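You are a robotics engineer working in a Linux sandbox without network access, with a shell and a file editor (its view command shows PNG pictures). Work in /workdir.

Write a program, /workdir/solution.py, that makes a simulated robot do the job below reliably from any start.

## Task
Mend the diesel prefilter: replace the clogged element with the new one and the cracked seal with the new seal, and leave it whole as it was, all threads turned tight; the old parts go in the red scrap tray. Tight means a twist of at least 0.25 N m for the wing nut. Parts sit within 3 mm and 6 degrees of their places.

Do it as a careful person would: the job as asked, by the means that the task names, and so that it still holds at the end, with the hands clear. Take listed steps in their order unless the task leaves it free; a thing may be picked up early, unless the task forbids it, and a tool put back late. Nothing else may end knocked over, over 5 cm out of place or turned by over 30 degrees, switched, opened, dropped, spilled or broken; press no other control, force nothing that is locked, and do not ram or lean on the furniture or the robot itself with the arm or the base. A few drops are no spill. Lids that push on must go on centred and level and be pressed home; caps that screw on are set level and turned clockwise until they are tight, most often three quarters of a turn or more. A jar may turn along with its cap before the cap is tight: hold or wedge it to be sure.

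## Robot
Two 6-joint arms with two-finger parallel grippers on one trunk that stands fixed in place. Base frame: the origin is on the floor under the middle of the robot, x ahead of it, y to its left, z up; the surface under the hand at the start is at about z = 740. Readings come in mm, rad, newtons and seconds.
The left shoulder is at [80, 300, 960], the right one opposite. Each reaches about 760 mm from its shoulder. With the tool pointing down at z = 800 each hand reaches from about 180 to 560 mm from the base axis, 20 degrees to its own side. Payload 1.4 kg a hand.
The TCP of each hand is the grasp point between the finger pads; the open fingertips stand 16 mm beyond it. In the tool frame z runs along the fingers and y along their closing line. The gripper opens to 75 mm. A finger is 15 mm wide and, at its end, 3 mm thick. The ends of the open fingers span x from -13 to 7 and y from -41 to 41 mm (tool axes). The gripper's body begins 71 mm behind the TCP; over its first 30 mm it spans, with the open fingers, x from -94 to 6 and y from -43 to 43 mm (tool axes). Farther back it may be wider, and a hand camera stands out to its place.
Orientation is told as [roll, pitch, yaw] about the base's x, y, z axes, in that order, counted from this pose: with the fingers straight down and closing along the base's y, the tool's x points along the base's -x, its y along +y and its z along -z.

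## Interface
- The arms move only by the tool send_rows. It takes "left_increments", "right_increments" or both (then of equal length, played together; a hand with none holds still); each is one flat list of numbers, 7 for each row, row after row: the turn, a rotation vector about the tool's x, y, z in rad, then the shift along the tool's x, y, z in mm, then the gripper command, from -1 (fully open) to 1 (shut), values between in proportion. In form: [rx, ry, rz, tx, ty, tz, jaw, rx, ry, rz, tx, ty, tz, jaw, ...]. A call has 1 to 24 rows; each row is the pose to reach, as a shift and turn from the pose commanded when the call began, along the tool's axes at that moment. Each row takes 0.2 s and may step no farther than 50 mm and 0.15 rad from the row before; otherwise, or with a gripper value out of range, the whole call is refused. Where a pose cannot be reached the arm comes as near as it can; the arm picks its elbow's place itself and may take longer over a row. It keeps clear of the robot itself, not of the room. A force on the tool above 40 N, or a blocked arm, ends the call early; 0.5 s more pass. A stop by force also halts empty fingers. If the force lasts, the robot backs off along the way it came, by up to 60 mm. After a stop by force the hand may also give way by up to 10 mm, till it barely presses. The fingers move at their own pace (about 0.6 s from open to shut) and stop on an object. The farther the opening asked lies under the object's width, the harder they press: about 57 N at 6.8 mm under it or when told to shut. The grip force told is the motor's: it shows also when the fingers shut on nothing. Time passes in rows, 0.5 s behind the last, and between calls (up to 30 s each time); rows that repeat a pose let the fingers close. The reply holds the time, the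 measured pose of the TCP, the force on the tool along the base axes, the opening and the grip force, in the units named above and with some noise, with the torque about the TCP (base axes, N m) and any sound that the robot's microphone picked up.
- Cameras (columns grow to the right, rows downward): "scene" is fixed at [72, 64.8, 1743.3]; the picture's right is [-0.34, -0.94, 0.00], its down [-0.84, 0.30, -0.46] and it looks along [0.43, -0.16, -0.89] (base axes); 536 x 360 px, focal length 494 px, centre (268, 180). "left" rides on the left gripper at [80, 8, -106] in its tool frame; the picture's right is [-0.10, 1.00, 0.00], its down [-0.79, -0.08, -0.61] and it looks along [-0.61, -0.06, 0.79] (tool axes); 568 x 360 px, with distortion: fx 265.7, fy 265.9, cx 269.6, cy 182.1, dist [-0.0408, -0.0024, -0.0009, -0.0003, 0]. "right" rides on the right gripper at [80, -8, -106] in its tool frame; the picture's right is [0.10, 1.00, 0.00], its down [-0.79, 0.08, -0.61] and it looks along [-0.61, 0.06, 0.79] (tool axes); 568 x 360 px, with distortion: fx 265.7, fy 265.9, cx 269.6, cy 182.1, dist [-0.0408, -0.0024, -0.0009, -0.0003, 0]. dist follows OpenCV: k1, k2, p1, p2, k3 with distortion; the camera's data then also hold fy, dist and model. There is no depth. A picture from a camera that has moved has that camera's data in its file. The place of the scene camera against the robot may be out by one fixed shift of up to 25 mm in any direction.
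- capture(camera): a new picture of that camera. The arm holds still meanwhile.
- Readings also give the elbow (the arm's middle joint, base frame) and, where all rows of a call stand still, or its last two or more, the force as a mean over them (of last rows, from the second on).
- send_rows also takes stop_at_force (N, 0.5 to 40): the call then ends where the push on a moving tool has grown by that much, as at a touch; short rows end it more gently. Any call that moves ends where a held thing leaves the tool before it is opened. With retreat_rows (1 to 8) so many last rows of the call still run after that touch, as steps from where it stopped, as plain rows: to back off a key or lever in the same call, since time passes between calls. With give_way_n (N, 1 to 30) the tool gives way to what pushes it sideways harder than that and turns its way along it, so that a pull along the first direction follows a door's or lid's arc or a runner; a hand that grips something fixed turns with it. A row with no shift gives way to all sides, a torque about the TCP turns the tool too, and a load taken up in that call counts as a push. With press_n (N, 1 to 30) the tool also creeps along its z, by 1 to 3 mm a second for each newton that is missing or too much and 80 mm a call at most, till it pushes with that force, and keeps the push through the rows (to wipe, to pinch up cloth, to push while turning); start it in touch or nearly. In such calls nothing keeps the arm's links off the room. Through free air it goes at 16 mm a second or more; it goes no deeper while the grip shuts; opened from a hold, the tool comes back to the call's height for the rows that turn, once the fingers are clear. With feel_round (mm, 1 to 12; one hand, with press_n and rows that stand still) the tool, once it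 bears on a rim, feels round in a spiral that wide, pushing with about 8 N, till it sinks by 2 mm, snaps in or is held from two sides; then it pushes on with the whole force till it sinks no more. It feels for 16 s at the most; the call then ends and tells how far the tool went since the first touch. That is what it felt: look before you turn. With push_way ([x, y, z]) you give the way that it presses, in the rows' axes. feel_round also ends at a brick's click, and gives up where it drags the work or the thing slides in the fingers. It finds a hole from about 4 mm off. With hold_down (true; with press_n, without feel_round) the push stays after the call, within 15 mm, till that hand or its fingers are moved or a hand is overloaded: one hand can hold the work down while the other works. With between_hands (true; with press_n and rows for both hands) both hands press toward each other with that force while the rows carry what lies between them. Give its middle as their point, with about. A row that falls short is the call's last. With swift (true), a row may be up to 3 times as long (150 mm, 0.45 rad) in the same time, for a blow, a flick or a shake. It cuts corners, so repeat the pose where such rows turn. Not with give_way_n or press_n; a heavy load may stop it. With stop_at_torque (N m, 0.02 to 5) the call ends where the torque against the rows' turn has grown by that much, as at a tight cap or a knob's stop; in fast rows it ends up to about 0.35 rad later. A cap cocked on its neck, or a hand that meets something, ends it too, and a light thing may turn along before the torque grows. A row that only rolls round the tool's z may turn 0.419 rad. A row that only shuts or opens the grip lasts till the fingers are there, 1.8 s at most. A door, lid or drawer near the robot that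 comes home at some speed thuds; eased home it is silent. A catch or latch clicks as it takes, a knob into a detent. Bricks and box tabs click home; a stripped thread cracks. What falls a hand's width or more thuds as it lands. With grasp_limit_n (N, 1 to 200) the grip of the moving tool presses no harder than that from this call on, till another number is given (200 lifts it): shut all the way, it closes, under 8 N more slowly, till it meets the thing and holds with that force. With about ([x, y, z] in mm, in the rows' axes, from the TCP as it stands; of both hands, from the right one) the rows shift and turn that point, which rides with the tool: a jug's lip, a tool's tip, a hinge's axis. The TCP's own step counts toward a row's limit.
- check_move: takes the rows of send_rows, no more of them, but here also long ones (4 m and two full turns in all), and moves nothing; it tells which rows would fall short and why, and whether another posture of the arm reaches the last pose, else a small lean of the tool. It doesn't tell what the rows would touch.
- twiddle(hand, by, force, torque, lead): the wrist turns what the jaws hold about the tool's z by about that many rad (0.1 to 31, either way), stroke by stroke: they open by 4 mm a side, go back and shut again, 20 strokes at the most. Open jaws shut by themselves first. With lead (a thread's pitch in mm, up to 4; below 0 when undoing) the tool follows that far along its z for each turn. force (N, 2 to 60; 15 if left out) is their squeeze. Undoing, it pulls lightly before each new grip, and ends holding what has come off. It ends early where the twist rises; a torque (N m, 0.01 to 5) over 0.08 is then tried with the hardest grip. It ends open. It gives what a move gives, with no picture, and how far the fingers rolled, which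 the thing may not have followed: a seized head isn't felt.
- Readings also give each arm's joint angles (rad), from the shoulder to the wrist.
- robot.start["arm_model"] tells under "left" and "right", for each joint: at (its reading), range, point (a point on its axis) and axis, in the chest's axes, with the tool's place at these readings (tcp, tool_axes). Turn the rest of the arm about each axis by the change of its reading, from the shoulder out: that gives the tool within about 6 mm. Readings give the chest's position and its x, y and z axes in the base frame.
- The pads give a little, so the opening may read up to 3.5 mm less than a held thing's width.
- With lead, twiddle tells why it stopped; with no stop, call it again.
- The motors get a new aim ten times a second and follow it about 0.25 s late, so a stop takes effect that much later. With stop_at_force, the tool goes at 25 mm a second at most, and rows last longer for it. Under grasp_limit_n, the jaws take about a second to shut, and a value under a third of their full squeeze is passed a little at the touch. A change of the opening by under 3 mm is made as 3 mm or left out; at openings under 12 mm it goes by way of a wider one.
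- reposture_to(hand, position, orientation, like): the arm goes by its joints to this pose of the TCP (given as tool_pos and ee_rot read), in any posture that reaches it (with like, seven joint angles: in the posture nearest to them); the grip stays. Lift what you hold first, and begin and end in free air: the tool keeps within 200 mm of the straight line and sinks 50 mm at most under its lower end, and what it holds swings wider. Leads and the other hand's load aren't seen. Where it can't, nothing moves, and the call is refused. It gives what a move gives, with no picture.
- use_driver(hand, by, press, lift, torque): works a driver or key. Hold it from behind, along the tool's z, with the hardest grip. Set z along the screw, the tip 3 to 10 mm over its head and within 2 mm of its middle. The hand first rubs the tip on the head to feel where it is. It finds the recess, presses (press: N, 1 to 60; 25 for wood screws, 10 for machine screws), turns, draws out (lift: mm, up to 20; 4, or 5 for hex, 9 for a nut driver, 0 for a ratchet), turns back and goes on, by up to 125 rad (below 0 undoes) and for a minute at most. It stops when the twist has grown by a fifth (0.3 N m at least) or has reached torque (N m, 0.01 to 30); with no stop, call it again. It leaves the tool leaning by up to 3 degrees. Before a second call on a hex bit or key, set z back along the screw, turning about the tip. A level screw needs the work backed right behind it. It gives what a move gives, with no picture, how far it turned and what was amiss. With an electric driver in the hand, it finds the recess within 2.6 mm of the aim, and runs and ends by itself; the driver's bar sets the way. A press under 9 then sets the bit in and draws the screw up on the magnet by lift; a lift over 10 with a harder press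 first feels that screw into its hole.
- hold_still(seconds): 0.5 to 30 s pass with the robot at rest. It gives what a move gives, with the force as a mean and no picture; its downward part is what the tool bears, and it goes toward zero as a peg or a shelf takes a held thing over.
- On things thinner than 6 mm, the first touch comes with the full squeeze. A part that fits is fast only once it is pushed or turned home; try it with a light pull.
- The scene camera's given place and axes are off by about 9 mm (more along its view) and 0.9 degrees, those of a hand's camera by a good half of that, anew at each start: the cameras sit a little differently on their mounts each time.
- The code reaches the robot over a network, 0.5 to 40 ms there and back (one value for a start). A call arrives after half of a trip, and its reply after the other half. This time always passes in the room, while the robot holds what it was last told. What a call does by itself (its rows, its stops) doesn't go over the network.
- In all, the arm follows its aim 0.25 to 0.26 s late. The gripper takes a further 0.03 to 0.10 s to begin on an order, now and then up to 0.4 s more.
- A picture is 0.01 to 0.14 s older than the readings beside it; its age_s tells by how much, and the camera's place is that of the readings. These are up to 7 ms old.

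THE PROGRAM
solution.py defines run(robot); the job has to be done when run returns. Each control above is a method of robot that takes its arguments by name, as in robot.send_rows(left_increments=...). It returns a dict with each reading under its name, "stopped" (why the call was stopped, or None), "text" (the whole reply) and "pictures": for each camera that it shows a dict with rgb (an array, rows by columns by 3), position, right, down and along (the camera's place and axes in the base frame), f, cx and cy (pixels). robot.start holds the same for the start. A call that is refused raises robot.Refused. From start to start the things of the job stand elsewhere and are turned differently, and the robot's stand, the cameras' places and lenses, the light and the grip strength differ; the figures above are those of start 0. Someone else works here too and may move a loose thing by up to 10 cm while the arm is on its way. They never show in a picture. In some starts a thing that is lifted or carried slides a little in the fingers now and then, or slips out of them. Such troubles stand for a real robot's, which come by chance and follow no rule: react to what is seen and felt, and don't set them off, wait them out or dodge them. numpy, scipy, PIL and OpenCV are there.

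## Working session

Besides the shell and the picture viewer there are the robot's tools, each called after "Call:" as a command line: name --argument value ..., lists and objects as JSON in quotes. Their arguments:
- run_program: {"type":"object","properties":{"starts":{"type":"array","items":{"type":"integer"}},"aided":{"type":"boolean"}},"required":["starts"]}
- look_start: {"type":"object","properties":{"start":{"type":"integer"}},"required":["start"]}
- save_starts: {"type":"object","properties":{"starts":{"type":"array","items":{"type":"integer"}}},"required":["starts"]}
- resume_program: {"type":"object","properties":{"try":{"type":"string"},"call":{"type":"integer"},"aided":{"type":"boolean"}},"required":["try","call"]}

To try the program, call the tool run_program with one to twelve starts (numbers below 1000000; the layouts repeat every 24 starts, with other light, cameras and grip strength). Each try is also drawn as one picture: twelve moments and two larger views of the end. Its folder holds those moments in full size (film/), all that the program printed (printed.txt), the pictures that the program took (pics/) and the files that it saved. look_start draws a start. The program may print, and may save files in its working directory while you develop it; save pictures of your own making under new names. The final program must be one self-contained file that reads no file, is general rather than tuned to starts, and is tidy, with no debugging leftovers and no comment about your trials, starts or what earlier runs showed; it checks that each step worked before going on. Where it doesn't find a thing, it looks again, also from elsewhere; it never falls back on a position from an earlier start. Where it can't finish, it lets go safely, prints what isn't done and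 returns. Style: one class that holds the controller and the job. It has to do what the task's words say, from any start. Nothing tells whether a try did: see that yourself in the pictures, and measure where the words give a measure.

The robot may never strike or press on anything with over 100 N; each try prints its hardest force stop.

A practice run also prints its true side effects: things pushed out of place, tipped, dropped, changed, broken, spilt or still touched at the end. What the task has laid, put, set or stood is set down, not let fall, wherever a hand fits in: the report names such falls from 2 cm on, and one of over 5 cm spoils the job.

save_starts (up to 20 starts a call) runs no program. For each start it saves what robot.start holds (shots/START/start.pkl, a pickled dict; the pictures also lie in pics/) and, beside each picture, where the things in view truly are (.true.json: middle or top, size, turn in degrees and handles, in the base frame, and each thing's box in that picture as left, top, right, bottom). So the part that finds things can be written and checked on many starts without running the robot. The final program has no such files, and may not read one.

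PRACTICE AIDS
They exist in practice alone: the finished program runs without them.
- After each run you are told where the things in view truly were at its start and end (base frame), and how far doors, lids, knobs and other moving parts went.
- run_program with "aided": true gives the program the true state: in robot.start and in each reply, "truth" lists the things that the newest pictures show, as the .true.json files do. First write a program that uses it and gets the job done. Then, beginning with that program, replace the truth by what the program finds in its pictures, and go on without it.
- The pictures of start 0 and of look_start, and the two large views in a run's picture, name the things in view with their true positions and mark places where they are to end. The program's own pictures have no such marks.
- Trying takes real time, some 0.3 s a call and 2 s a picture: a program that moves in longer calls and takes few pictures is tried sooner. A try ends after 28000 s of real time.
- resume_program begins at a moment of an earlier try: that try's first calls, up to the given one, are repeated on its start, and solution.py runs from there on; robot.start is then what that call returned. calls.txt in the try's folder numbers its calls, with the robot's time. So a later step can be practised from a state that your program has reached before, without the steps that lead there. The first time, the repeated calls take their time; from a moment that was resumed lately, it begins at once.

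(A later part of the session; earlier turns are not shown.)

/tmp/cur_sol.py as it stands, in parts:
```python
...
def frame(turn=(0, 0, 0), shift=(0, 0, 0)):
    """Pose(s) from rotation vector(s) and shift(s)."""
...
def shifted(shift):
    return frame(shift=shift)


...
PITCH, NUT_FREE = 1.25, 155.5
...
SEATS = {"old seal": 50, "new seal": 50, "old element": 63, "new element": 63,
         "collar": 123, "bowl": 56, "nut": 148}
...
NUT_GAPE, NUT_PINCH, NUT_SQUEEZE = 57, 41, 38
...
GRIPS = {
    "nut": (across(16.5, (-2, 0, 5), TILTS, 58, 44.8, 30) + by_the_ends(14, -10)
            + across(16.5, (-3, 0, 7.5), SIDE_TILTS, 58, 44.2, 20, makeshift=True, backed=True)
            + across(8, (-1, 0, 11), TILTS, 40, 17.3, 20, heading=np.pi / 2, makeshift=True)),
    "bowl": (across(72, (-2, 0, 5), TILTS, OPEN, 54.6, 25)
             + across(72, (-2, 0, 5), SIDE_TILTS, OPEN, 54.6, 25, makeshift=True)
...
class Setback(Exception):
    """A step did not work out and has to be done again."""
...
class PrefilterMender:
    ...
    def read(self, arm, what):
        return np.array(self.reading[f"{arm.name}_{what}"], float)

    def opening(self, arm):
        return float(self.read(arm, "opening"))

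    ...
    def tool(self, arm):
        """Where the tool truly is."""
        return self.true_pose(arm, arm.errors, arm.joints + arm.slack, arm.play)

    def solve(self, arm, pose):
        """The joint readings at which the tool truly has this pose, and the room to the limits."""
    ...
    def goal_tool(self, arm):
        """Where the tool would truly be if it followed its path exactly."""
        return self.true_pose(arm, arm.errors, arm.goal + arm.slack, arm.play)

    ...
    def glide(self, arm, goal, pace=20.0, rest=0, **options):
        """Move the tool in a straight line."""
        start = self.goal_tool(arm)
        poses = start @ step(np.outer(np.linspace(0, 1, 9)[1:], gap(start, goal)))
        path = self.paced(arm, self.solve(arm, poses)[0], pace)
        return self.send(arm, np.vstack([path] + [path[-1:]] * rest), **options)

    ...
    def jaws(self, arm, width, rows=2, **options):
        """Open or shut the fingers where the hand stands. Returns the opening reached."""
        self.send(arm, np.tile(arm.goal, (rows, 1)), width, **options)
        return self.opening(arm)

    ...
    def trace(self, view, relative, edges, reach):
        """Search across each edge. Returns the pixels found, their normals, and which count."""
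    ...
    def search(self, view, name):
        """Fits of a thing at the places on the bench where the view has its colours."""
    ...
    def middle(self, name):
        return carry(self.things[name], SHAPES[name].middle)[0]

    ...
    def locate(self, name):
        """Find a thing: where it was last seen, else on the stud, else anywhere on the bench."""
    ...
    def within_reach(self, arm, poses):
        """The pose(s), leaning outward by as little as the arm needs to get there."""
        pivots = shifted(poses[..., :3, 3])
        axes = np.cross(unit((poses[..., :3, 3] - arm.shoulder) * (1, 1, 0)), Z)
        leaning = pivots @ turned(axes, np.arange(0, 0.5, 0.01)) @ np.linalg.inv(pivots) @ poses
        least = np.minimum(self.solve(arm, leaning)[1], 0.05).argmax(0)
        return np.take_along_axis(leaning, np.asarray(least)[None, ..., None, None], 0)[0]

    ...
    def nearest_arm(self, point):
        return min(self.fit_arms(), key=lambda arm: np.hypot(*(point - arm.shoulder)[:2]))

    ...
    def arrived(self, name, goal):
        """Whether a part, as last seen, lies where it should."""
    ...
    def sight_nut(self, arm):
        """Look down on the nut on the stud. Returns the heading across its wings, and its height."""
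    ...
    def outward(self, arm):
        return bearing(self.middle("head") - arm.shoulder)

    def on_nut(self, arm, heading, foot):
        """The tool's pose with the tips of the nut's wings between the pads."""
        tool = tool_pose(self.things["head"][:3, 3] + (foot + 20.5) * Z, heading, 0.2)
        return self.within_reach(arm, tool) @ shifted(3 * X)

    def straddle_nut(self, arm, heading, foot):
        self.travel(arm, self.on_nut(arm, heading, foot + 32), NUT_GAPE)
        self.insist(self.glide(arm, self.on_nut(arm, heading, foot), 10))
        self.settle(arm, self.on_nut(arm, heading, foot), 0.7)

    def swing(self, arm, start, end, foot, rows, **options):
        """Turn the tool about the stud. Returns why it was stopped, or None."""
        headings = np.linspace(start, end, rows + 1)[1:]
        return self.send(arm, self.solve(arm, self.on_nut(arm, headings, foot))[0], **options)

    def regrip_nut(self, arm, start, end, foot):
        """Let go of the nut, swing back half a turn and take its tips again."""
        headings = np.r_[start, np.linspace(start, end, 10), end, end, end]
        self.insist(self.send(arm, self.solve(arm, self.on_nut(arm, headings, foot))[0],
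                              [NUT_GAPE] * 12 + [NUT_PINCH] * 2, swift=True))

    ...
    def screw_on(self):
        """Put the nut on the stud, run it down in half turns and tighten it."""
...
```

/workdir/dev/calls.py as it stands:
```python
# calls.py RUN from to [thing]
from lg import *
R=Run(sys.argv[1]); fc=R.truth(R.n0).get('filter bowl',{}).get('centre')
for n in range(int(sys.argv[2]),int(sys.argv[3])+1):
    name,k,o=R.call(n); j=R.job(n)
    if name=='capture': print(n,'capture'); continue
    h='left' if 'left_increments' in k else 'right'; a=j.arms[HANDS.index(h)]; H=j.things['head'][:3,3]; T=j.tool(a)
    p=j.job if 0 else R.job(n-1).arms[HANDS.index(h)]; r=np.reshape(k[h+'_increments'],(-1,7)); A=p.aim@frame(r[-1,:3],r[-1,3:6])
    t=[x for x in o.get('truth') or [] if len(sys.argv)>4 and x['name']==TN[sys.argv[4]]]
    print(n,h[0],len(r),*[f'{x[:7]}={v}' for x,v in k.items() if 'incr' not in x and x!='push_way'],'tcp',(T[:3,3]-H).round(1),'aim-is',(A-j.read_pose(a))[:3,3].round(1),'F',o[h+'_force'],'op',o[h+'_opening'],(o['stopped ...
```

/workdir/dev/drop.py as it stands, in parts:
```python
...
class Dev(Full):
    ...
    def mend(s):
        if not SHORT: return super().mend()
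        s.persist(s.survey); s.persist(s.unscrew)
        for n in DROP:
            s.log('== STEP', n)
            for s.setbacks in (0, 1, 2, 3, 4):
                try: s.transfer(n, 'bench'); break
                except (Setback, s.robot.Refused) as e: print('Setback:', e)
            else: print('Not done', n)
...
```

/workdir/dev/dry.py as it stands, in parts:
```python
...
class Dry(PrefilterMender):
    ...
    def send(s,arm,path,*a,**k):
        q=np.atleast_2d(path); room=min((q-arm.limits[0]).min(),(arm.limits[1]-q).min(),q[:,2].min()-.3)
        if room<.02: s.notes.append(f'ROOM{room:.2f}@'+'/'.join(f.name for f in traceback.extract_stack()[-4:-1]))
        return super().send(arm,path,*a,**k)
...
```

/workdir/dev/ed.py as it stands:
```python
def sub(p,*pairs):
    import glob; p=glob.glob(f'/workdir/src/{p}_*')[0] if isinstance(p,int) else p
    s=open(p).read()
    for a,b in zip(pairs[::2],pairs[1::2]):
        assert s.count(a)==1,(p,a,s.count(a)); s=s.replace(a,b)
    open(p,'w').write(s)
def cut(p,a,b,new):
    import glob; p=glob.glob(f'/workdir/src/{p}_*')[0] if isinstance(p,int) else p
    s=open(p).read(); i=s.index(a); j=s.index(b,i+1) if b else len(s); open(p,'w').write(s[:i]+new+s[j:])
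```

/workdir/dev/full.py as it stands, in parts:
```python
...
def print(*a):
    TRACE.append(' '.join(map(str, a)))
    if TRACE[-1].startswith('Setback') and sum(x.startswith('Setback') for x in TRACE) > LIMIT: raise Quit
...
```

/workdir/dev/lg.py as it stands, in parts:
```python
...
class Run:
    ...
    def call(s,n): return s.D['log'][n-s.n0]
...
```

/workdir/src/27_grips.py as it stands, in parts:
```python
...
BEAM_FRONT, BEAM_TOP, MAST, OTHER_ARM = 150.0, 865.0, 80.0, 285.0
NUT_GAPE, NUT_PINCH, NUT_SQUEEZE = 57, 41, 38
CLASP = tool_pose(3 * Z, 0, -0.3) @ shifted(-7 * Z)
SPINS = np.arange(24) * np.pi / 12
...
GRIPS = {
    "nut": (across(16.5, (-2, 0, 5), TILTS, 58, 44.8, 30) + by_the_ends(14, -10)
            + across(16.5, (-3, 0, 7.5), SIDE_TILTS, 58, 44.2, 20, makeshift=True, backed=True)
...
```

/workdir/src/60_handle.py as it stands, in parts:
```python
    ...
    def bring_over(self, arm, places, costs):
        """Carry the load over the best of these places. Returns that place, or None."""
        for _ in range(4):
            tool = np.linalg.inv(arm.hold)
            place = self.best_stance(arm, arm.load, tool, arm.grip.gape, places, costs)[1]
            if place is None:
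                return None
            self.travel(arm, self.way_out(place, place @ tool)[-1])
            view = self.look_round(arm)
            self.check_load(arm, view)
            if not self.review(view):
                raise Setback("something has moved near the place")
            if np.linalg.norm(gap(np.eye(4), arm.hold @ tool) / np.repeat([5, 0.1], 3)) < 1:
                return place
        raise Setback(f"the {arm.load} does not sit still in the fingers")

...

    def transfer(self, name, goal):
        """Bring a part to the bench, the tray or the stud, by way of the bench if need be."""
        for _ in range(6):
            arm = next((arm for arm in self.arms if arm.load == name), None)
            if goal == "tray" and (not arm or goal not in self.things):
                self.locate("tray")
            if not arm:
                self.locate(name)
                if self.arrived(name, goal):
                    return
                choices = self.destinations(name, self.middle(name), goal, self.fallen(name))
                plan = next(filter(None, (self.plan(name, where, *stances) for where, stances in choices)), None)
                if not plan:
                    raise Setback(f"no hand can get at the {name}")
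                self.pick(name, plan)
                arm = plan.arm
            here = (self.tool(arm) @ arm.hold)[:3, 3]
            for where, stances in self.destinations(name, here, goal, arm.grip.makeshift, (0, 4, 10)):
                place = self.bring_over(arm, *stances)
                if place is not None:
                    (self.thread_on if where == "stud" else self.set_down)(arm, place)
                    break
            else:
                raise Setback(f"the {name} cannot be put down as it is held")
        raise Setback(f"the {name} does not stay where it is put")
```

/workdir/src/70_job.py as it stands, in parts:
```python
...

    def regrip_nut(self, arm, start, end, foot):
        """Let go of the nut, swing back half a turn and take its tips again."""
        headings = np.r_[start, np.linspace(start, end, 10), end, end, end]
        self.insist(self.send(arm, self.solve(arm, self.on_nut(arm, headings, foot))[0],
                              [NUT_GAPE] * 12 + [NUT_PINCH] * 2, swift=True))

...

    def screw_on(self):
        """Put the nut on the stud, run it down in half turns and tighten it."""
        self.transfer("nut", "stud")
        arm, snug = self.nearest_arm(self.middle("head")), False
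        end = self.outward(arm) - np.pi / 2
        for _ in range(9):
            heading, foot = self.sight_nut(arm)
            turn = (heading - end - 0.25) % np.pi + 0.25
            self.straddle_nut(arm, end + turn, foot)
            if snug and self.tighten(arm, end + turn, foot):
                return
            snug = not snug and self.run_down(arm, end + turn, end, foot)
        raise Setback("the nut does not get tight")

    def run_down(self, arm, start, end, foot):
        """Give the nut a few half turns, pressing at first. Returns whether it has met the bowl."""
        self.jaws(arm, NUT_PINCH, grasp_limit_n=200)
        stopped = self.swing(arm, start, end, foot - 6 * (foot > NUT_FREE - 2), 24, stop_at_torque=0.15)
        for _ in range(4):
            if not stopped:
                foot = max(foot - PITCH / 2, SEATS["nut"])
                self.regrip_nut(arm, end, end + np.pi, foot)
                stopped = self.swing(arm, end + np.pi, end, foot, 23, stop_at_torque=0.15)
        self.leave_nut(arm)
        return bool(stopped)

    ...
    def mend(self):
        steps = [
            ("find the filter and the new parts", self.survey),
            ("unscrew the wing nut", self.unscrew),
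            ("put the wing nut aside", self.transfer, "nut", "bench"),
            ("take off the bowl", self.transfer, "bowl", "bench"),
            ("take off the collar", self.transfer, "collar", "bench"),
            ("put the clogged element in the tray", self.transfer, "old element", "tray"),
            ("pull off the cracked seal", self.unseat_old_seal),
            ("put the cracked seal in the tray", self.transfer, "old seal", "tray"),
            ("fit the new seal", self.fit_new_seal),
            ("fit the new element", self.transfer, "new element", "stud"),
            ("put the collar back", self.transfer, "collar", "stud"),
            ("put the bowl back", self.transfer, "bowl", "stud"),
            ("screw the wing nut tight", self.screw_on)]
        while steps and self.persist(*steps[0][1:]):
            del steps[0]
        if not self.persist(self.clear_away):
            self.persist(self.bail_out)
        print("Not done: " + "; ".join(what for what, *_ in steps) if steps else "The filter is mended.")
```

```bash
cd /workdir/dev && python3 calls.py 051_start177 88 110 nut | cut -c1-170; echo; python3 calls.py 051_start178 68 110 nut | cut -c1-190
```

```text
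88 r 14 swift=True tcp [ -3.6   4.5 173.7] aim-is [ 1.1 -1.2 -2.3] F [-1.8, -1.1, 0.1] op 44.8  | [  0.   0. 165.] t0
89 r 10 swift=True tcp [  3.1  -4.8 175. ] aim-is [-0.9  1.3 -3.5] F [9.0, 5.5, 2.9] op 44.8  | [  0.   0. 165.] t0
90 r 2 tcp [  3.3  -4.8 175.1] aim-is [-1.3  1.7 -3.6] F [-2.6, -1.2, -0.5] op 56.8  | [  0.   0. 165.] t0
91 r 2 tcp [  3.4  -4.4 207.9] aim-is [-0.1 -1.   5.2] F [0.8, 1.0, -0.4] op 56.8  | [  0.   0. 165.] t0
92 r 14 tcp [ -1.8   2.6 207.7] aim-is [ 1.3 -1.4  2. ] F [4.1, 2.5, 2.3] op 74.8  | [  0.   0. 165.] t0
93 r 1 tcp [ -1.2   2.6 207.2] aim-is [ 0.8 -1.6  2.5] F [2.6, 0.6, 0.1] op 74.8  | [  0.   0. 165.] t0
94 capture
95 r 15 tcp [ -0.6   1.3 206.5] aim-is [ 0.2 -0.6 -2.2] F [-10.0, -6.3, -3.8] op 56.8  | [  0.   0. 165.] t0
96 r 4 tcp [ -1.1   0.5 173.3] aim-is [-0.1  1.6 -3.6] F [-4.7, -2.9, -1.0] op 56.8  | [  0.   0. 165.] t0
97 r 1 tcp [ -1.7   2.1 173.6] aim-is [ 1.3  1.1 -0.1] F [-4.4, -3.8, -1.9] op 56.8  | [  0.   0. 165.] t0
98 r 2 grasp_l=200 tcp [ -1.7   2.  174.4] aim-is [ 0.9  1.6 -0.9] F [-3.9, -1.5, -0.7] op 44.8  | [  0.   0. 165.] t0
99 r 20 swift=True tcp [  1.3  -3.2 174.7] aim-is [ 0.2  0.4 -2.6] F [-0.8, -0.3, -0.2] op 44.8  | [  0.   0. 166.] t0
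100 r 14 swift=True tcp [ -4.4   4.7 175.4] aim-is [ 1.9 -1.4 -2.6] F [-10.2, -6.3, 0.9] op 44.8  | [  0.   0. 166.] t0
101 r 10 swift=True tcp [  2.6  -5.3 176.4] aim-is [-0.4  1.8 -3.5] F [-9.4, -5.7, -0.2] op 44.8  | [  0.   0. 167.] t0
102 r 3 tcp [  2.4  -4.8 177.4] aim-is [-2.1  4.1  7.1] F [-1.4, -3.5, -2.5] op 44.8  | [  0.   0. 167.] t0
103 r 1 tcp [  3.1  -4.5 177.1] aim-is [-1.2  2.6 -0.4] F [3.4, 0.7, 2.2] op 44.8  | [  0.   0. 167.] t0
104 r 14 swift=True tcp [ -3.6   4.3 177.1] aim-is [ 1.1 -1.2 -3.6] F [-3.3, -2.1, 0.0] op 44.8  | [  0.   0. 167.] t0
105 r 10 swift=True tcp [  3.9  -5.4 177.9] aim-is [-1.7  2.  -4.4] F [7.5, 3.9, 0.9] op 44.8  | [  0.   0. 167.] t0
106 r 2 tcp [  1.3  -1.8 183.8] aim-is [-1.   1.2  0.9] F [-4.5, -3.5, -3.4] op 44.8  | [ -1.   3. 173.] t0
107 r 1 tcp [  2.4  -1.2 182.4] aim-is [-0.7 -0.6 -5.4] F [5.0, 1.7, 4.2] op 44.8  | [ -1.   3. 172.] t1
108 r 14 swift=True tcp [ -2.2   6.  176.4] aim-is [-0.1 -3.2 -2.6] F [-1.2, -1.4, -0.2] op 40.8  | [-135.   58.   12.] t0
109 r 10 swift=True tcp [  3.6  -2.6 175.5] aim-is [-1.5 -1.  -1.8] F [1.9, 0.6, -0.1] op 40.8  | [-135.   58.   12.] t0
110 r 2 tcp [  2.6   0.3 187.8] aim-is [-2.4 -0.9 -3.1] F [0.1, -1.2, 0.3] op 40.8  | [-135.   58.   12.] t0

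68 l 14 swift=True tcp [  2.5   2.7 171.4] aim-is [ 0.4 -0.7 -1.9] F [-1.7, 2.3, -0.4] op 44.8  | [  0.   0. 163.] t0
69 l 10 swift=True tcp [ -5.3  -1.7 171.9] aim-is [ 1.2  1.2 -0.4] F [7.9, -10.6, 4.0] op 44.8  | [  0.   0. 163.] t0
70 l 14 swift=True tcp [  3.3   3.8 173.7] aim-is [-0.4 -1.8 -3.2] F [9.1, -10.8, 4.3] op 44.8  | [  0.   0. 163.] t0
71 l 10 swift=True tcp [ -4.4  -1.  171.8] aim-is [ 1.1 -0.5 -1.5] F [-7.7, 10.4, 1.0] op 44.8  | [  0.   0. 164.] t0
72 l 14 swift=True tcp [  4.7   3.9 171.6] aim-is [-1.8 -1.8 -0.7] F [2.2, -3.6, 1.0] op 44.8  | [  0.   0. 164.] t0
73 l 10 swift=True tcp [ -4.9  -1.8 172.6] aim-is [ 1.6  0.3 -1.7] F [5.9, -8.5, 4.4] op 44.2  | [  0.   0. 165.] t0
74 l 14 swift=True tcp [  4.7   4.4 173.4] aim-is [-1.8 -2.4 -2. ] F [2.2, -2.7, 1.6] op 44.2  | [  0.   0. 165.] t0
75 l 10 swift=True tcp [  1.8   3.9 173. ] aim-is [-3.6 -4.1 -1.3] F [-8.5, 12.1, -3.4] op 39.2 stopped in row 5 (left hand): the held thing left  | [  0.   0. 165.] t0
76 l 9 tcp [ -0.5  -0.7 208.6] aim-is [ 2.3 -0.5 -1.7] F [-5.0, 6.7, -2.9] op 75.0  | [  0.   0. 165.] t0
77 l 1 tcp [ -0.5  -0.7 208.8] aim-is [ 2.4 -0.4 -2. ] F [-3.1, 3.0, -0.2] op 75.0  | [  0.   0. 165.] t0
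78 capture
79 l 14 tcp [  2.9   3.5 205.5] aim-is [-0.2 -1.2 -2.2] F [-5.1, 6.8, -2.8] op 57.0  | [  0.   0. 165.] t0
80 l 4 tcp [  2.2   0.7 171.3] aim-is [-1.2  0.5 -2.8] F [-5.6, 8.6, -2.2] op 57.0  | [  0.   0. 165.] t0
81 l 1 tcp [  2.    2.5 170.3] aim-is [-0.6  0.   0.4] F [-5.7, 7.2, -1.7] op 57.0  | [  0.   0. 165.] t0
82 l 1 tcp [  2.3   1.5 170.4] aim-is [ 0.9 -0.4 -0.1] F [-1.3, 2.1, -0.5] op 57.0  | [  0.   0. 165.] t0
83 l 2 grasp_l=200 tcp [  1.4   2.5 171.6] aim-is [ 1.8 -1.6 -1.2] F [1.0, -3.6, 2.3] op 44.5  | [  0.   0. 165.] t0
84 l 20 swift=True tcp [ -2.7  -0.5 172.7] aim-is [ 0.3 -0.9 -1. ] F [-9.1, 12.1, -0.8] op 44.5  | [  0.   0. 165.] t0
85 l 14 swift=True tcp [  3.7   3.6 172.7] aim-is [-0.8 -1.5 -0.9] F [-5.4, 8.3, 0.3] op 44.8  | [  0.   0. 165.] t0
86 l 10 swift=True tcp [ -4.2  -1.7 174.1] aim-is [ 0.9  0.2 -2.1] F [7.6, -10.1, 4.7] op 44.8  | [  0.   0. 166.] t0
87 l 14 swift=True tcp [  3.    3.2 173.9] aim-is [-0.1 -1.1 -1.4] F [-7.7, 10.2, 0.1] op 44.8  | [  0.   0. 166.] t0
88 l 10 swift=True tcp [ -3.6  -1.1 175.3] aim-is [ 0.3 -0.3 -2.7] F [7.8, -11.5, 4.5] op 44.5  | [  0.   0. 166.] t0
89 l 2 tcp [ -3.5  -0.5 174.9] aim-is [ 2.   0.7 12.4] F [0.0, -3.3, 0.3] op 44.5  | [  0.   0. 166.] t0
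90 l 1 tcp [ -3.9  -1.  174.5] aim-is [ 3.1  0.7 -1. ] F [-7.8, 11.9, -1.2] op 44.5  | [  0.   0. 166.] t0
91 l 14 swift=True tcp [  1.7   2.3 174.8] aim-is [-0.6 -1.5 -1.8] F [-8.4, 12.5, 0.5] op 44.8  | [  0.   0. 166.] t0
92 l 10 swift=True tcp [ -4.4   0.2 171.5] aim-is [ 1.2 -1.5  0.9] F [0.3, 0.2, -0.3] op 39.8 stopped in row 7 (left hand): the held thing left  | [  0.   0. 167.] t0
93 l 7 tcp [  0.8   0.6 209. ] aim-is [ 0.9 -1.8 -1.9] F [-2.6, 3.9, -1.1] op 74.8  | [  0.   0. 167.] t0
94 l 1 tcp [  0.9   0.7 209.2] aim-is [ 0.6 -2.1 -2.1] F [-1.3, 2.2, 0.1] op 74.8  | [  0.   0. 167.] t0
95 capture
96 l 5 tcp [  1.3   3.3 207.9] aim-is [-1.4 -0.9  0.5] F [4.5, -6.2, 2.4] op 56.8  | [  0.   0. 167.] t0
97 l 4 tcp [ -0.9   2.9 171.7] aim-is [-0.  -0.5 -0.9] F [-6.3, 10.0, -3.4] op 56.8  | [  0.   0. 167.] t0
98 l 1 tcp [  1.1   1.5 175.5] aim-is [-0.1  0.9 -3.4] F [4.0, -6.2, 3.4] op 56.8  | [  0.   0. 167.] t0
99 l 1 tcp [ -1.9   3.9 174.2] aim-is [ 1.  -0.4  0.7] F [3.4, -3.9, 0.8] op 56.8  | [  0.   0. 167.] t0
100 l 1 tcp [  0.2   2.6 173.9] aim-is [ 0.8 -0.2  0.8] F [4.0, -4.9, 2.0] op 56.8  | [  0.   0. 167.] t0
101 l 2 grasp_l=200 tcp [  0.    3.  173.5] aim-is [ 0.9 -0.8  1.1] F [0.8, -0.7, 0.0] op 44.5  | [  0.   0. 167.] t0
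102 l 20 swift=True tcp [ -3.5  -0.1 177.3] aim-is [ 0.8 -1.5 -3.8] F [7.3, -9.8, 3.8] op 44.5  | [  0.   1. 169.] t6
103 l 2 tcp [ -2.1   0.6 182.2] aim-is [ 1.1 -1.6  5.8] F [8.7, -12.3, 2.6] op 44.5  | [  0.   0. 173.] t7
104 l 1 tcp [ -2.3  -0.7 180.1] aim-is [-0.7 -0.9 -6.1] F [-4.1, 6.8, -1.6] op 44.5  | [  0.  -1. 173.] t8
105 l 14 swift=True tcp [  2.    4.7 176.4] aim-is [ 0.5 -3.  -3. ] F [-1.8, 3.0, 0.1] op 41.5  | [ -5.  17. 157.] t90
106 l 10 swift=True tcp [ -4.1  -2.4 176.7] aim-is [ 0.9  0.6 -3.4] F [-7.1, 10.8, -2.6] op 41.5  | [-26.   7. 157.] t105
107 l 2 tcp [ -1.4  -1.9 186.8] aim-is [0.7 0.9 1.2] F [-3.5, 6.4, -2.0] op 41.5  | [-24.   8. 157.] t90
108 l 1 tcp [ -1.5  -0.5 175.9] aim-is [-1.4 -0.7 -2.1] F [-6.2, 9.5, -2.8] op 41.5  | [-26.   7. 157.] t90
109 l 14 swift=True tcp [  5.3   2.6 174.7] aim-is [-2.4 -0.6 -1.2] F [1.6, -2.0, 0.4] op 41.5  | [-159.  -19.    9.] t90
110 l 10 swift=True tcp [ -3.5  -2.5 177.1] aim-is [ 0.3  0.7 -3.8] F [-6.8, 9.3, -2.9] op 41.5  | [-159.  -19.    9.] t90
```

```bash
cd /workdir/dev && cat > n1.py <<'EOF'
# nut alignment per stroke: n1.py PATTERN
from lg import *
for d in sorted(glob.glob('/workdir/runs/'+sys.argv[1]+'*')):
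    R=Run(d.split('/')[-1]); out=[]; F=[]; lifts=[]; z=None
    for n in range(R.n0+1,min(R.D['n'],150)):
        name,k,o=R.call(n)
        if name!='send_rows': continue
        h='left' if 'left_increments' in k else 'right'; r=np.reshape(k[h+'_increments'],(-1,7))
        t=[x for x in o.get('truth') or [] if x['name']=='wing nut']
        if not t: continue
        t=t[0]; hd=np.degrees(o[h+'_ee_rot'][2]); e=(t['yaw']+90-hd+90)%180-90
        if 'swift' in k and len(r)!=14: out.append(('|' if len(r)>=20 else '')+'%.0f'%e+('!' if o['stopped'] else '')); F.append(o[h+'_finger_force']) if len(r)<14 else 0; z=(o[h+'_tool_pos'][2],t['centre'][2],n)
        elif z and n==z[2]+1 and 'swift' not in k and o[h+'_opening']<47: lifts.append('%.1f/%d'%(o[h+'_tool_pos'][2]-z[0],t['centre'][2]-z[1]))
    print(d[-3:],'F%.0f'%np.median(F),' '.join(out),' lifts',*lifts)
EOF
python3 n1.py 051_; python3 n1.py 047_; python3 n1.py 050_
```

```text
176 F34 |1 1 -0 -0 -1 |0 -0 -1 -2 -3 |1 -0 -1  lifts 1.5/0 9.0/9
177 F29 |1 -0 -1 -2 -3 |-0 -1 -2 -3 -4 |-0 -1 -1 -64 -64  lifts 1.0/0 6.0/6 12.3/0 8.7/0
178 F32 |-2 -4 -5 -6 -6 |-3 -5 -7 -16 -42! |-3 -7 -12 -57! |-3 -16 4 4 5  lifts 0.0/0 5.4/4 10.4/0 9.5/0 7.6/0 14.2/0
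179 F29 |3 2 1 0 0 |2 1 0 -1 -1 |3 2 1  lifts 10.3/10
180 F33 |1 1 -0 -2 -3 |0 -1 -3 -4 -5 |1 2 2  lifts 1.0/0 1.1/0 9.8/9
181 F34 |-5 -4 -5 -6 -8 |-3 -4 -5 -5 -6 |-4 -4 -6  lifts 10.6/11
182 F27 |-1 -0 -1 -2 -2 |-0 -1 -2 -3 -3 |-0 -1 -2  lifts -0.1/0 8.7/8
183 F27 |1 0 -0 -1 -3 |2 1 -0 -2 -2 |2 1 0  lifts 10.0/10
184 F28 |1 -0 0 -1 -2 |2 1 -0 -1 -2 |2 1 1  lifts 0.9/0 1.2/0 8.8/9
185 F27 |3 3 2 1 1 |3 2 2 1 0 |4 3 3  lifts 0.1/0 6.2/6
186 F34 |-2 -2 -2 -3 -3 |-2 -3 -3 -4 -4 |-2 -2 -3  lifts 0.6/0 1.9/0 10.1/10
187 F29 |-4 -4 -5 -7 -8 |-4 -5 -5 -6 -6 |-4 -4 -4  lifts 1.0/1 0.9/0 0.7/0 11.4/11
148 F28 |4 3 3 2 1 |3 2 1 0 -1 |3 1 2  lifts 1.7/0 1.0/0 1.1/0 9.9/9
152 F34 |1 0 -0 -2 -3 |-0 0 -1 -2 -2 |-1 -2 -2 -62! |-11 -11  lifts 1.4/0 4.7/5 3.9/3 8.8/9
153 F29 |0 -1 -2 -3 -4 |-0 -1 -2 -3 -4 |-0 -1 -1  lifts 1.3/0 0.8/0 8.1/8
156 F27 |1 0 -1 -2 -3 |0 -1 -2 -3 -5 |-0 -1 -2  lifts 0.5/0 0.8/0 0.6/0 9.5/9
157 F34 |-6 -6 -7 -7 -8 |-4 -4 -5 -5 -6 |-3 -2 -2  lifts 1.4/0 7.0/7
158 F27 |-1 -1 -2 -2 -4 |1 -0 -2 -2 -2 |1 -1 -1  lifts 1.7/0 9.7/10
159 F32 |1 1 1 -1 -1 |3 2 1 -0 -2 |2 1 0  lifts 1.3/0 7.3/7
160 F34 |2 2 2 1 0 |2 -0 -1 -2 -2 |1 -0 -0  lifts 1.0/0 8.7/9
161 F37 |3 2 1 0 0 |2 2 1 0 -0 |3 2 1  lifts 0.6/0 5.9/6
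162 F28 |-1 -3 -3 -5 -5 |-3 -4 -5 -7 -7 |-3 -4 -5  lifts 0.6/0 9.6/9
163 F29 |-4 -5 -6 -7 -8 |-4 -5 -5 -6 -6 |-4 -5 -6  lifts 0.9/0 9.5/9
164 F37 |-3 -3 -5 -6 -7 |-2 -3 -3 -4 -5 |-1 -2 -2  lifts 1.1/0 1.3/0 10.3/10
166 F36 |-4 -5 -5 -6 -7 |-4 -5 -6 -7 -8 |-4 -6 -7  lifts 0.9/1 10.5/10
167 F33 |-0 -1 -0 -2 -2 |-2 -2 -3 -4 -4 |-2 -2 -3  lifts 1.1/0 0.9/0 10.9/11
168 F33 |2 1 0 -1 -1 |2 0 -0 -0 -2 |2 2 1  lifts 0.6/0 8.6/8
169 F30 |1 0 -1 -2 -3 |-0 -2 -3 -4 -5 |0 -1 -1  lifts 1.2/0 10.4/11
170 F29 |-1 -3 -4 -4 -5 |-1 -1 -2 -3 -4 |-0 -1 -2  lifts 0.9/0 1.4/0 7.7/7
173 F27 |1 -0 -1 -2 -3 |2 1 -0 -1 -2 |1 1 -0  lifts 1.2/0 1.0/0 11.7/11
174 F28 |-2 -3 -3 -3 -5 |-3 -4 -5 -6 -6 |-3 -4 -3  lifts 1.1/0 0.8/0 7.8/7
175 F34 |1 0 -1 -3 -4 |-0 -1 -2 -3 -4 |-0 -1 -1  lifts 0.8/0 11.9/11
```

```bash
cd /workdir && cat > /tmp/e3.py <<'EOF'
import sys; sys.path.insert(0,'/workdir/dev')
from ed import *
sub(27, '''NUT_GAPE, NUT_PINCH, NUT_SQUEEZE = 57, 41, 38
''', '''NUT_GAPE, NUT_SPAN, NUT_PINCH, NUT_SQUEEZE = 57, 44.8, 41, 38
STROKE = np.pi + 0.015  # half a turn, and the wrist's lost motion
''', 'TILTS, 58, 44.8, 30)', 'TILTS, 58, NUT_SPAN, 30)')
cut(70, '    def regrip_nut(', '    def screw_on(', '''    def regrip_nut(self, arm, start, end, foot, width):
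        """Let go of the nut, swing back and take its tips again. Returns whether they are held."""
        headings = np.r_[start, np.linspace(start, end, 10), end, end, end]
        stopped = self.send(arm, self.solve(arm, self.on_nut(arm, headings, foot))[0],
                            [NUT_GAPE] * 12 + [width] * 2, swift=True)
        return not stopped and self.holds_nut(arm)

    def holds_nut(self, arm):
        return abs(self.opening(arm) - NUT_SPAN) < 1.8

    def leave_nut(self, arm):
        self.jaws(arm, NUT_GAPE)
        self.glide(arm, self.within_reach(arm, shifted(34 * Z) @ self.tool(arm)))

    def take_off_nut(self):
        """Undo the nut, looking at it afresh every few strokes, and put it aside."""
        arm = self.nearest_arm(self.middle("head"))
        if self.setbacks and not self.holder("nut"):
            self.locate("nut")
        for _ in range(8):
            if self.holder("nut") or not self.arrived("nut", "stud"):
                return self.transfer("nut", "bench")
            self.unscrew(arm, *self.sight_nut(arm))
        raise Setback("the nut does not come off")

    def unscrew(self, arm, heading, foot):
        """Give the nut a few half turns, and keep hold of it if it lifts off the stud."""
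        end = self.outward(arm) + np.pi / 2
        turn = (end - heading - 0.25) % np.pi + 0.25
        self.straddle_nut(arm, end - turn, foot)
        self.jaws(arm, NUT_SQUEEZE, grasp_limit_n=200)
        for stroke, turn in enumerate([turn] + 4 * [STROKE]):
            if stroke and not self.regrip_nut(arm, end, end - turn, foot, NUT_SQUEEZE):
                break
            if self.swing(arm, end - turn, end, foot, 12 if stroke else 20, swift=True):
                break
            foot = min(foot + PITCH * turn / (2 * np.pi), NUT_FREE)
            hold = np.linalg.inv(self.tool(arm)) @ frame(end * Z, self.things["head"][:3, 3] + foot * Z)
            if foot > NUT_FREE - 0.8 and self.lifts_off(arm):
                del self.things["nut"]
                arm.load, arm.grip, arm.hold = "nut", GRIPS["nut"][0], hold
                return
        self.leave_nut(arm)

    def lifts_off(self, arm):
        """Pull lightly at the nut, and farther if it follows. Returns whether it has come off."""
        held, goal = self.tool(arm), self.goal_tool(arm)
        for pull, rise in ((12, 2.5), (26, 7)):
            self.glide(arm, self.within_reach(arm, shifted(pull * Z) @ goal), 6)
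            if (self.tool(arm) - held)[2, 3] < rise:
                self.glide(arm, goal)
                return False
        return self.holds_nut(arm)

''')
sub(70, '''                self.regrip_nut(arm, end, end + np.pi, foot)
                stopped = self.swing(arm, end + np.pi, end, foot, 23, stop_at_torque=0.15)
''', '''                if not self.regrip_nut(arm, end, end + STROKE, foot, NUT_PINCH):
                    break
                stopped = self.swing(arm, end + STROKE, end, foot, 23, stop_at_torque=0.15)
''', '''            ("unscrew the wing nut", self.unscrew),
            ("put the wing nut aside", self.transfer, "nut", "bench"),
''', '''            ("take off the wing nut", self.take_off_nut),
''')
sub(70, '''        for _ in range(4):
            if not stopped:
                foot = max(foot - PITCH / 2, SEATS["nut"])
                if not self.regrip_nut(arm, end, end + STROKE, foot, NUT_PINCH):
                    break
                stopped = self.swing(arm, end + STROKE, end, foot, 23, stop_at_torque=0.15)
''', '''        for _ in range(4):
            foot = max(foot - PITCH / 2, SEATS["nut"])
            if stopped or not self.regrip_nut(arm, end, end + STROKE, foot, NUT_PINCH):
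                break
            stopped = self.swing(arm, end + STROKE, end, foot, 23, stop_at_torque=0.15)
''')
sub(60, '''            arm = next((arm for arm in self.arms if arm.load == name), None)
''', '''            arm = self.holder(name)
''', '''    def transfer(self, name, goal):''', '''    def holder(self, name):
        return next((arm for arm in self.arms if arm.load == name), None)

    def transfer(self, name, goal):''')
EOF
python3 /tmp/e3.py; grep -n "unscrew\|nut" dev/dry.py | head -20
```

```text
37:    def unscrew(s): s.things['nut']=shifted(7*Z)@s.things['nut']; super().unscrew()
```

```bash
cd /workdir && cat dev/dry.py
```

```text
# planning-only dry run: perfect kinematics, vision stubbed
import sys; sys.path.insert(0,'/workdir/dev')
from lg import *
import json
def layout(n):
    T={}
    for f in glob.glob(f'/workdir/shots/{n}/pics/*.true.json'):
        for t in json.load(open(f))['things']: T[t['name']]=t
    W={k:frame(Z*np.radians(T[v]['yaw']+90),[*T[v]['centre'][:2],T[v]['foot_top_z'][0]]) for k,v in TN.items() if v in T}
    W['head']=shifted([*W['bowl'][:2,3],BENCH]); W.setdefault('tray',shifted(270*Y)@W['head'])
    for k in SEATS:
        if 'new' not in k: W[k]=W['head']@shifted(SEATS[k]*Z)
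    return W
class Fake:
    Refused=EOFError
    def __init__(s,n): s.start=pickle.load(open(f'/workdir/shots/{n}/start.pkl','rb')); s.r={k:v for k,v in s.start.items() if k!='pictures'}; s.t=0; s.n=0
    def send_rows(s,**k):
        h='left' if 'left_increments' in k else 'right'; rows=np.reshape(k[h+'_increments'],(-1,7)); arm=s.job.arms[HANDS.index(h)]
        P=frame(np.r_[np.zeros((1,3)),rows[:,:3]],np.r_[np.zeros((1,3)),rows[:,3:6]]); d=np.linalg.norm(gap(P[:-1],P[1:]).reshape(-1,2,3),axis=2).max(0)/(3 if k.get('swift') else 1)
        assert d[0]<=50 and d[1]<=.15,d
        T=arm.aim@P[-1]; s.t+=.2*len(rows)+.5; s.n+=1
        s.r={**s.r,h+'_tool_pos':T[:3,3],h+'_ee_rot':Rotation.from_matrix((T@turned(Y,-np.pi))[:3,:3]).as_euler('xyz'),'stopped':None,'text':''}
        w=(1-rows[-1,6])*OPEN/2; s.r[h+'_opening']=44.8 if round(w) in (38,41) else w if w>1 else s.job.gw
        if 'stop_at_torque' in k: s.r['stopped']='torque'
        return s.r
class Dry(PrefilterMender):
    def survey(s):
        s.things=dict(s.W); s.last_seen=s.middle('head'); s.surveys=[0]; s.gw=58; s.notes=[]
        for a in s.arms: a.sightings=[0]*5; a.errors=a.errors+s.random.normal(size=30)*ERROR_SIZES*np.r_[np.full(24,.8),np.full(6,.4)]
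        for a in s.arms: s.go_home(a)
    def likeness(s,v,p,poses): return np.ones(len(poses))
    def look_round(s,arm): s.jaws(arm,arm.width,1); s.robot.t+=2
    def measure(s,*a): return True
    measure_on_stud=measure_rest=check_load=measure
    def review(s,*a,**k): return True
    def settle(s,arm,goal,*a,**k): s.send(arm,s.paced(arm,s.solve(arm,goal)[0],20)); s.robot.t+=1.4
    def unscrew(s): s.things['nut']=shifted(7*Z)@s.things['nut']; super().unscrew()
    def tighten(s,arm,*a): super().tighten(arm,*a); return True
    def clasp_seal(s,n,*a): s.gw=56; r=super().clasp_seal(n,*a); s.things[n]=s.seat(n)@shifted(10*Z*(n=='old seal')); return r
    def pick(s,name,plan):
        s.gw=plan.grip.width; s.notes.append(f"{name.replace(' ','')[:4]}:{plan.arm.name[0]}{[g is plan.grip for g in GRIPS[name]].index(True)}/{plan.cost:.0f}"); super().pick(name,plan)
    def send(s,arm,path,*a,**k):
        q=np.atleast_2d(path); room=min((q-arm.limits[0]).min(),(arm.limits[1]-q).min(),q[:,2].min()-.3)
        if room<.02: s.notes.append(f'ROOM{room:.2f}@'+'/'.join(f.name for f in traceback.extract_stack()[-4:-1]))
        return super().send(arm,path,*a,**k)
def one(n,seed=0,move=False):
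    W=layout(n); rng=np.random.default_rng(seed*100+n)
    if not {'new seal','new element'}<=set(W): print(n,'incomplete',set(TN)-set(W)); return
    if move:
        k=rng.choice(['new seal','new element'])
        while 1:
            a=rng.uniform(0,7); P=W[k].copy(); P[:2,3]+=rng.uniform(40,100)*np.array([np.cos(a),np.sin(a)]); P[2,3]=BENCH
            if P[0,3]>200 and min(distance(SHAPES[o],carry(np.linalg.inv(Q),P[:3,3]))[0] for o,Q in W.items() if o!=k)>45: break
        W[k]=P; print(k,P[:2,3].round(),end=' ')
    R=Fake(n); j=R.job=Dry(R); j.W=W; j.random=rng; t=time.time(); j.mend(); print(n,f'{R.t:.0f}s {R.n} calls cpu {time.time()-t:.0f}',*dict.fromkeys(j.notes))
if __name__=='__main__':
    for n in eval(sys.argv[1]): one(n,int(sys.argv[2]),len(sys.argv)>3)
```

```bash
cd /workdir && sed -i 's/    def unscrew(s): s.things\[.nut.\]=shifted(7\*Z)@s.things\[.nut.\]; super().unscrew()/    def take_off_nut(s): s.things["nut"]=shifted(7*Z)@s.things["nut"]; super().take_off_nut()/' dev/dry.py && sed -i 's/s.persist(s.survey); s.persist(s.unscrew)/s.persist(s.survey); s.persist(s.take_off_nut)/' dev/drop.py && cat > dev/agg.py <<'EOF'
# distributions of logged values: agg.py PATTERN...
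import sys,glob,re,collections,numpy as np
np.set_printoptions(precision=2,suppress=True,linewidth=200)
G=collections.defaultdict(list); num=lambda s:[float(x) for x in s.split()]
for f in sorted(x for p in sys.argv[1:] for x in glob.glob(f'/workdir/runs/{p}*/trace.txt')):
    if 'mended' not in open(f).read(): continue
    for l in open(f):
        if m:=re.search(r'== STEP (.*)',l): st=m[1]; ph='on' if 'stud' in st or 'fit' in st or 'screw_on' in st else 'off'
        if m:=re.search(r'(onstud|measure|load) ([a-z ]+?) (True |False )?\[(.*?)\].* at \[(.*?)\] lean (\d+)( err \[(.*?)\])?',l):
            e=num(m[8]) if m[8] else [np.nan]*3
            G[m[1],m[2],ph].append([m[3]!='False ',*num(m[4]),np.hypot(*e[:2]),e[2]])
        if m:=re.search(r'PICK ([a-z ]+?) (left|right)',l): pk=m[1]
        if m:=re.search(r'picked (.*)',l): G['picked',pk,ph].append(num(m[1]))
        if m:=re.search(r'let go ([a-z ]+?) off \[(.*?)\]',l): e=num(m[2]); G['letgo',m[1],ph].append([np.hypot(*e[:2]),e[2]])
for k in sorted(G):
    x=np.array(G[k],float)
    if x.shape[1]==6:
        y=x[x[:,0]>0]; print(*k,len(x),'fail',int((x[:,0]==0).sum()),'min',y[:,1:4].min(0),'xy<%.1f'%np.nanmax(np.r_[y[:,4],0]),'z %.1f..%.1f'%(np.nanmin(np.r_[y[:,5],9]),np.nanmax(np.r_[y[:,5],-9])))
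    else: print(*k,len(x),x.min(0),np.median(x,0),x.max(0))
EOF
python3 dev/agg.py 047 051; cd dev; python3 dry.py '[0,13]' 2 | cut -c1-150
```

```text
letgo bowl off 20 [ 0.2 -1. ] [1.22 0.6 ] [2.91 1.3 ]
letgo bowl on 23 [ 0.28 -0.8 ] [0.92 0.8 ] [3.18 9.7 ]
letgo collar off 20 [ 0.22 -0.8 ] [1.09 1.05] [3.89 4.8 ]
letgo collar on 20 [ 0.22 -0.9 ] [0.66 0.4 ] [ 1.55 11.6 ]
letgo new element on 22 [ 0.1 -2.5] [ 0.76 -0.6 ] [2.46 2.5 ]
letgo new seal on 27 [ 0.14 -0.9 ] [0.51 0.7 ] [2.22 3.4 ]
letgo nut off 20 [ 0.14 -2.  ] [ 1.14 -0.05] [2.06 4.3 ]
letgo nut on 20 [ 0.2 -0.5] [0.66 0.9 ] [1.66 3.2 ]
letgo old element off 20 [ 0.36 -1.1 ] [1.09 0.55] [3.42 3.  ]
letgo old seal off 20 [ 0.1 -1.3] [1.84 0.15] [2.92 2.7 ]
load bowl off 22 fail 0 min [ 0.58  0.77 47.  ] xy<6.1 z -2.4..2.1
load bowl on 97 fail 0 min [0.07 0.05 3.  ] xy<5.2 z -2.1..22.3
load collar off 20 fail 0 min [ 0.34  0.83 38.  ] xy<4.1 z -1.2..5.6
load collar on 20 fail 0 min [-0.05  0.84 40.  ] xy<1.2 z -1.3..3.9
load new element on 22 fail 0 min [ 0.29  0.78 51.  ] xy<2.4 z -2.4..3.0
load new seal on 55 fail 0 min [ 0.59  0.82 40.  ] xy<1.9 z -1.2..3.2
load nut off 22 fail 0 min [ 0.55  0.72 33.  ] xy<3.6 z -1.9..5.1
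load nut on 40 fail 0 min [ 0.09  0.67 32.  ] xy<1.7 z -1.0..3.2
load old element off 20 fail 0 min [ 0.38  0.8  54.  ] xy<4.0 z -0.6..3.2
load old seal off 22 fail 0 min [ 0.38  0.66 30.  ] xy<4.6 z -4.2..1.5
measure bowl off 20 fail 0 min [ 0.86  0.81 62.  ] xy<2.8 z -0.3..0.7
measure bowl on 40 fail 0 min [ 0.87  0.79 54.  ] xy<4.6 z -2.0..1.8
measure collar off 20 fail 0 min [ 0.77  0.92 71.  ] xy<4.1 z -0.5..0.7
measure collar on 40 fail 0 min [ 0.75  0.77 66.  ] xy<3.3 z -0.5..1.0
measure new element on 43 fail 2 min [ 0.51  0.76 73.  ] xy<5.7 z -3.6..1.0
measure new seal on 56 fail 0 min [ 0.78  0.75 65.  ] xy<5.4 z -4.1..2.4
measure nut off 20 fail 0 min [ 0.8   0.66 44.  ] xy<4.9 z -1.0..0.7
measure nut on 43 fail 2 min [ 0.79  0.66 44.  ] xy<2.4 z -1.6..2.2
measure old element off 20 fail 0 min [ 0.79  0.91 87.  ] xy<3.9 z -0.5..0.6
measure old seal off 25 fail 5 min [ 0.51  0.67 49.  ] xy<8.1 z -0.9..6.0
measure tray off 84 fail 4 min [ 0.61  0.63 33.  ] xy<7.1 z -0.2..3.0
onstud bowl off 20 fail 0 min [ 0.52  0.72 59.  ] xy<1.1 z -0.3..2.6
onstud bowl on 23 fail 0 min [ 0.52  0.74 61.  ] xy<2.0 z 0.1..2.7
onstud collar off 20 fail 0 min [ 0.38  0.86 58.  ] xy<0.7 z 0.5..2.0
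onstud collar on 20 fail 0 min [ 0.32  0.77 45.  ] xy<1.4 z 0.3..2.6
onstud new element on 22 fail 0 min [ 0.57  0.76 67.  ] xy<1.6 z -0.0..4.0
onstud new seal on 60 fail 0 min [ 0.54  0.77 25.  ] xy<1.3 z 0.4..3.1
onstud nut off 61 fail 0 min [ 0.77  0.67 45.  ] xy<1.3 z -1.3..1.2
onstud nut on 138 fail 9 min [ 0.6   0.67 39.  ] xy<1.5 z -0.4..2.8
onstud old element off 20 fail 0 min [ 0.52  0.9  79.  ] xy<0.7 z 0.0..2.1
onstud old seal off 40 fail 0 min [ 0.66  0.61 37.  ] xy<1.0 z 0.1..2.0
picked bowl off 20 [54.1] [54.3] [54.9]
picked bowl on 23 [54.] [54.5] [56.2]
picked collar off 20 [22.4] [22.7] [23.1]
picked collar on 20 [22.4] [22.7] [23.2]
picked new element on 22 [38.3] [38.95] [39.5]
picked new seal on 27 [4.2] [7.8] [8.9]
picked nut on 20 [44.7] [45.1] [45.2]
picked old element off 20 [38.2] [38.45] [39.7]
picked old seal off 20 [7.4] [7.8] [8.1]
The filter is mended.
0 641s 309 calls cpu 20 bowl:r0/4 coll:r0/4 olde:r4/11 olds:r0/7 news:r4/3 newe:r0/4 coll:r0/2 bowl:r0/2 nut:r0/2
The filter is mended.
13 629s 306 calls cpu 20 bowl:l0/7 coll:l0/5 olde:l0/6 olds:l0/6 news:l0/2 newe:l0/4 coll:l0/2 bowl:l0/2 nut:l0/3
```

```bash
cd /workdir/runs && for f in 047*/trace.txt 051*/trace.txt; do grep -q mended $f || continue; awk -v f=${f%/*} '/== STEP/{st=$0; sub(/.*STEP /,"",st)} /PICK/{n[st]++} END{for(k in n) if(n[k]>1) print f,k,n[k]}' $f; done; grep -H -E "measure old seal False|onstud nut False|let go collar off.* 1[01]\.[0-9]\] F|picked [45]\.[0-9]$|measure tray False" 047*/trace.txt 051*/trace.txt | grep -v -E "start17[78]|start161|start153" | cut -c1-170
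```

```text
047_start148 screw_on 2
047_start148 transfer bowl stud 2
047_start152 fit_new_seal 2
047_start156 transfer bowl stud 2
047_start158 fit_new_seal 3
047_start159 transfer bowl stud 2
047_start159 transfer new element stud 2
047_start162 fit_new_seal 2
047_start163 transfer new element stud 2
051_start182 fit_new_seal 2
051_start183 fit_new_seal 4
051_start184 transfer new element stud 2
047_start148/trace.txt:537 t899 onstud nut False [0.75 0.41 27] at [ -0.2   0.2 160.7] lean 0 err [-0.2  0.2  1.2] tilt 0 yawerr 15
047_start156/trace.txt:236 t388 measure old seal False [0.52 0.49 35] at [ 20.1 317.5  14.6] lean 17 err [ 3.1 -1.5  7.6] tilt 0
047_start156/trace.txt:239 t391 measure old seal False [0.19 0.52 37] at [ 20.1 317.5  14.6] lean 17 err [ 3.1 -1.5  7.6] tilt 0
047_start156/trace.txt:242 t394 measure old seal False [0.55 0.47 34] at [ 19.  323.1   4.4] lean 0 err [ 2.   4.1 -2.6] tilt 0
047_start156/trace.txt:248 t400 measure old seal False [0.49 0.47 34] at [ 19.  322.4   4.5] lean 0 err [ 2.   3.4 -2.5] tilt 0
047_start156/trace.txt:534 t897 onstud nut False [0.81 0.30 20] at [ -0.2  -0.1 160.4] lean 0 err [-0.2 -0.1  0.9] tilt 0 yawerr -1
047_start156/trace.txt:546 t914 onstud nut False [0.82 0.35 23] at [ -0.2  -0.1 160.8] lean 1 err [-0.2 -0.1  1.3] tilt 0 yawerr 2
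047_start156/trace.txt:559 t938 onstud nut False [0.84 0.32 21] at [ -0.1  -0.2 160.6] lean 0 err [-0.1 -0.2  1.1] tilt 0 yawerr 0
047_start156/trace.txt:565 t944 onstud nut False [0.87 0.30 20] at [ -0.2  -0.2 160.7] lean 1 err [-0.2 -0.2  1.2] tilt 0 yawerr 2
047_start156/trace.txt:577 t961 onstud nut False [0.85 0.33 22] at [ -0.2  -0.2 160.8] lean 1 err [-0.2 -0.2  1.3] tilt 0 yawerr 2
047_start156/trace.txt:590 t980 onstud nut False [0.83 0.35 23] at [ -0.3   0.  160.9] lean 1 err [-0.3  0.   1.4] tilt 0 yawerr 2
047_start158/trace.txt:246 t396 measure old seal False [0.91 0.57 44] at [  1.4 249.2  14.6] lean 17 err [0.4 3.2 7.6] tilt 0
047_start158/trace.txt:285 t458 picked 4.3
047_start158/trace.txt:305 t485 picked 5.9
047_start159/trace.txt:374 t588 let go collar off [ 0.8  0.9 10.5] F [ 0.5 -4.1  7.6]
051_start176/trace.txt:211 t342 measure tray False [0.76 0.51 25] at [  0.1 270.4  15.9] lean 0 err [0.1 0.4 0.9] tilt 0
051_start179/trace.txt:216 t358 measure tray False [0.84 0.52 33] at [ -0.4 270.2  16.2] lean 1 err [-0.4  0.2  1.2] tilt 0
051_start179/trace.txt:246 t407 measure tray False [0.89 0.60 40] at [  0.6 271.6  15.5] lean 2 err [0.6 1.6 0.5] tilt 0
051_start182/trace.txt:280 t448 picked 4.2
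051_start182/trace.txt:375 t607 let go collar off [ 0.4 -1.5 11.6] F [1.6 1.4 6.9]
051_start183/trace.txt:473 t735 onstud nut False [0.84 0.56 33] at [  0.4  -0.1 167.8] lean 0 err [ 0.4 -0.1  0.8] tilt 0 yawerr 1
051_start184/trace.txt:236 t397 measure tray False [0.69 0.55 36] at [ -0.  269.2  16. ] lean 0 err [-0.  -0.8  1. ] tilt 0
051_start186/trace.txt:345 t567 let go collar off [ 0.   1.1 10.9] F [ 3.4 -1.9  8.2]
051_start187/trace.txt:477 t833 onstud nut False [0.84 0.44 29] at [  0.   -0.3 161.2] lean 0 err [ 0.  -0.3  1.7] tilt 0 yawerr 13
```

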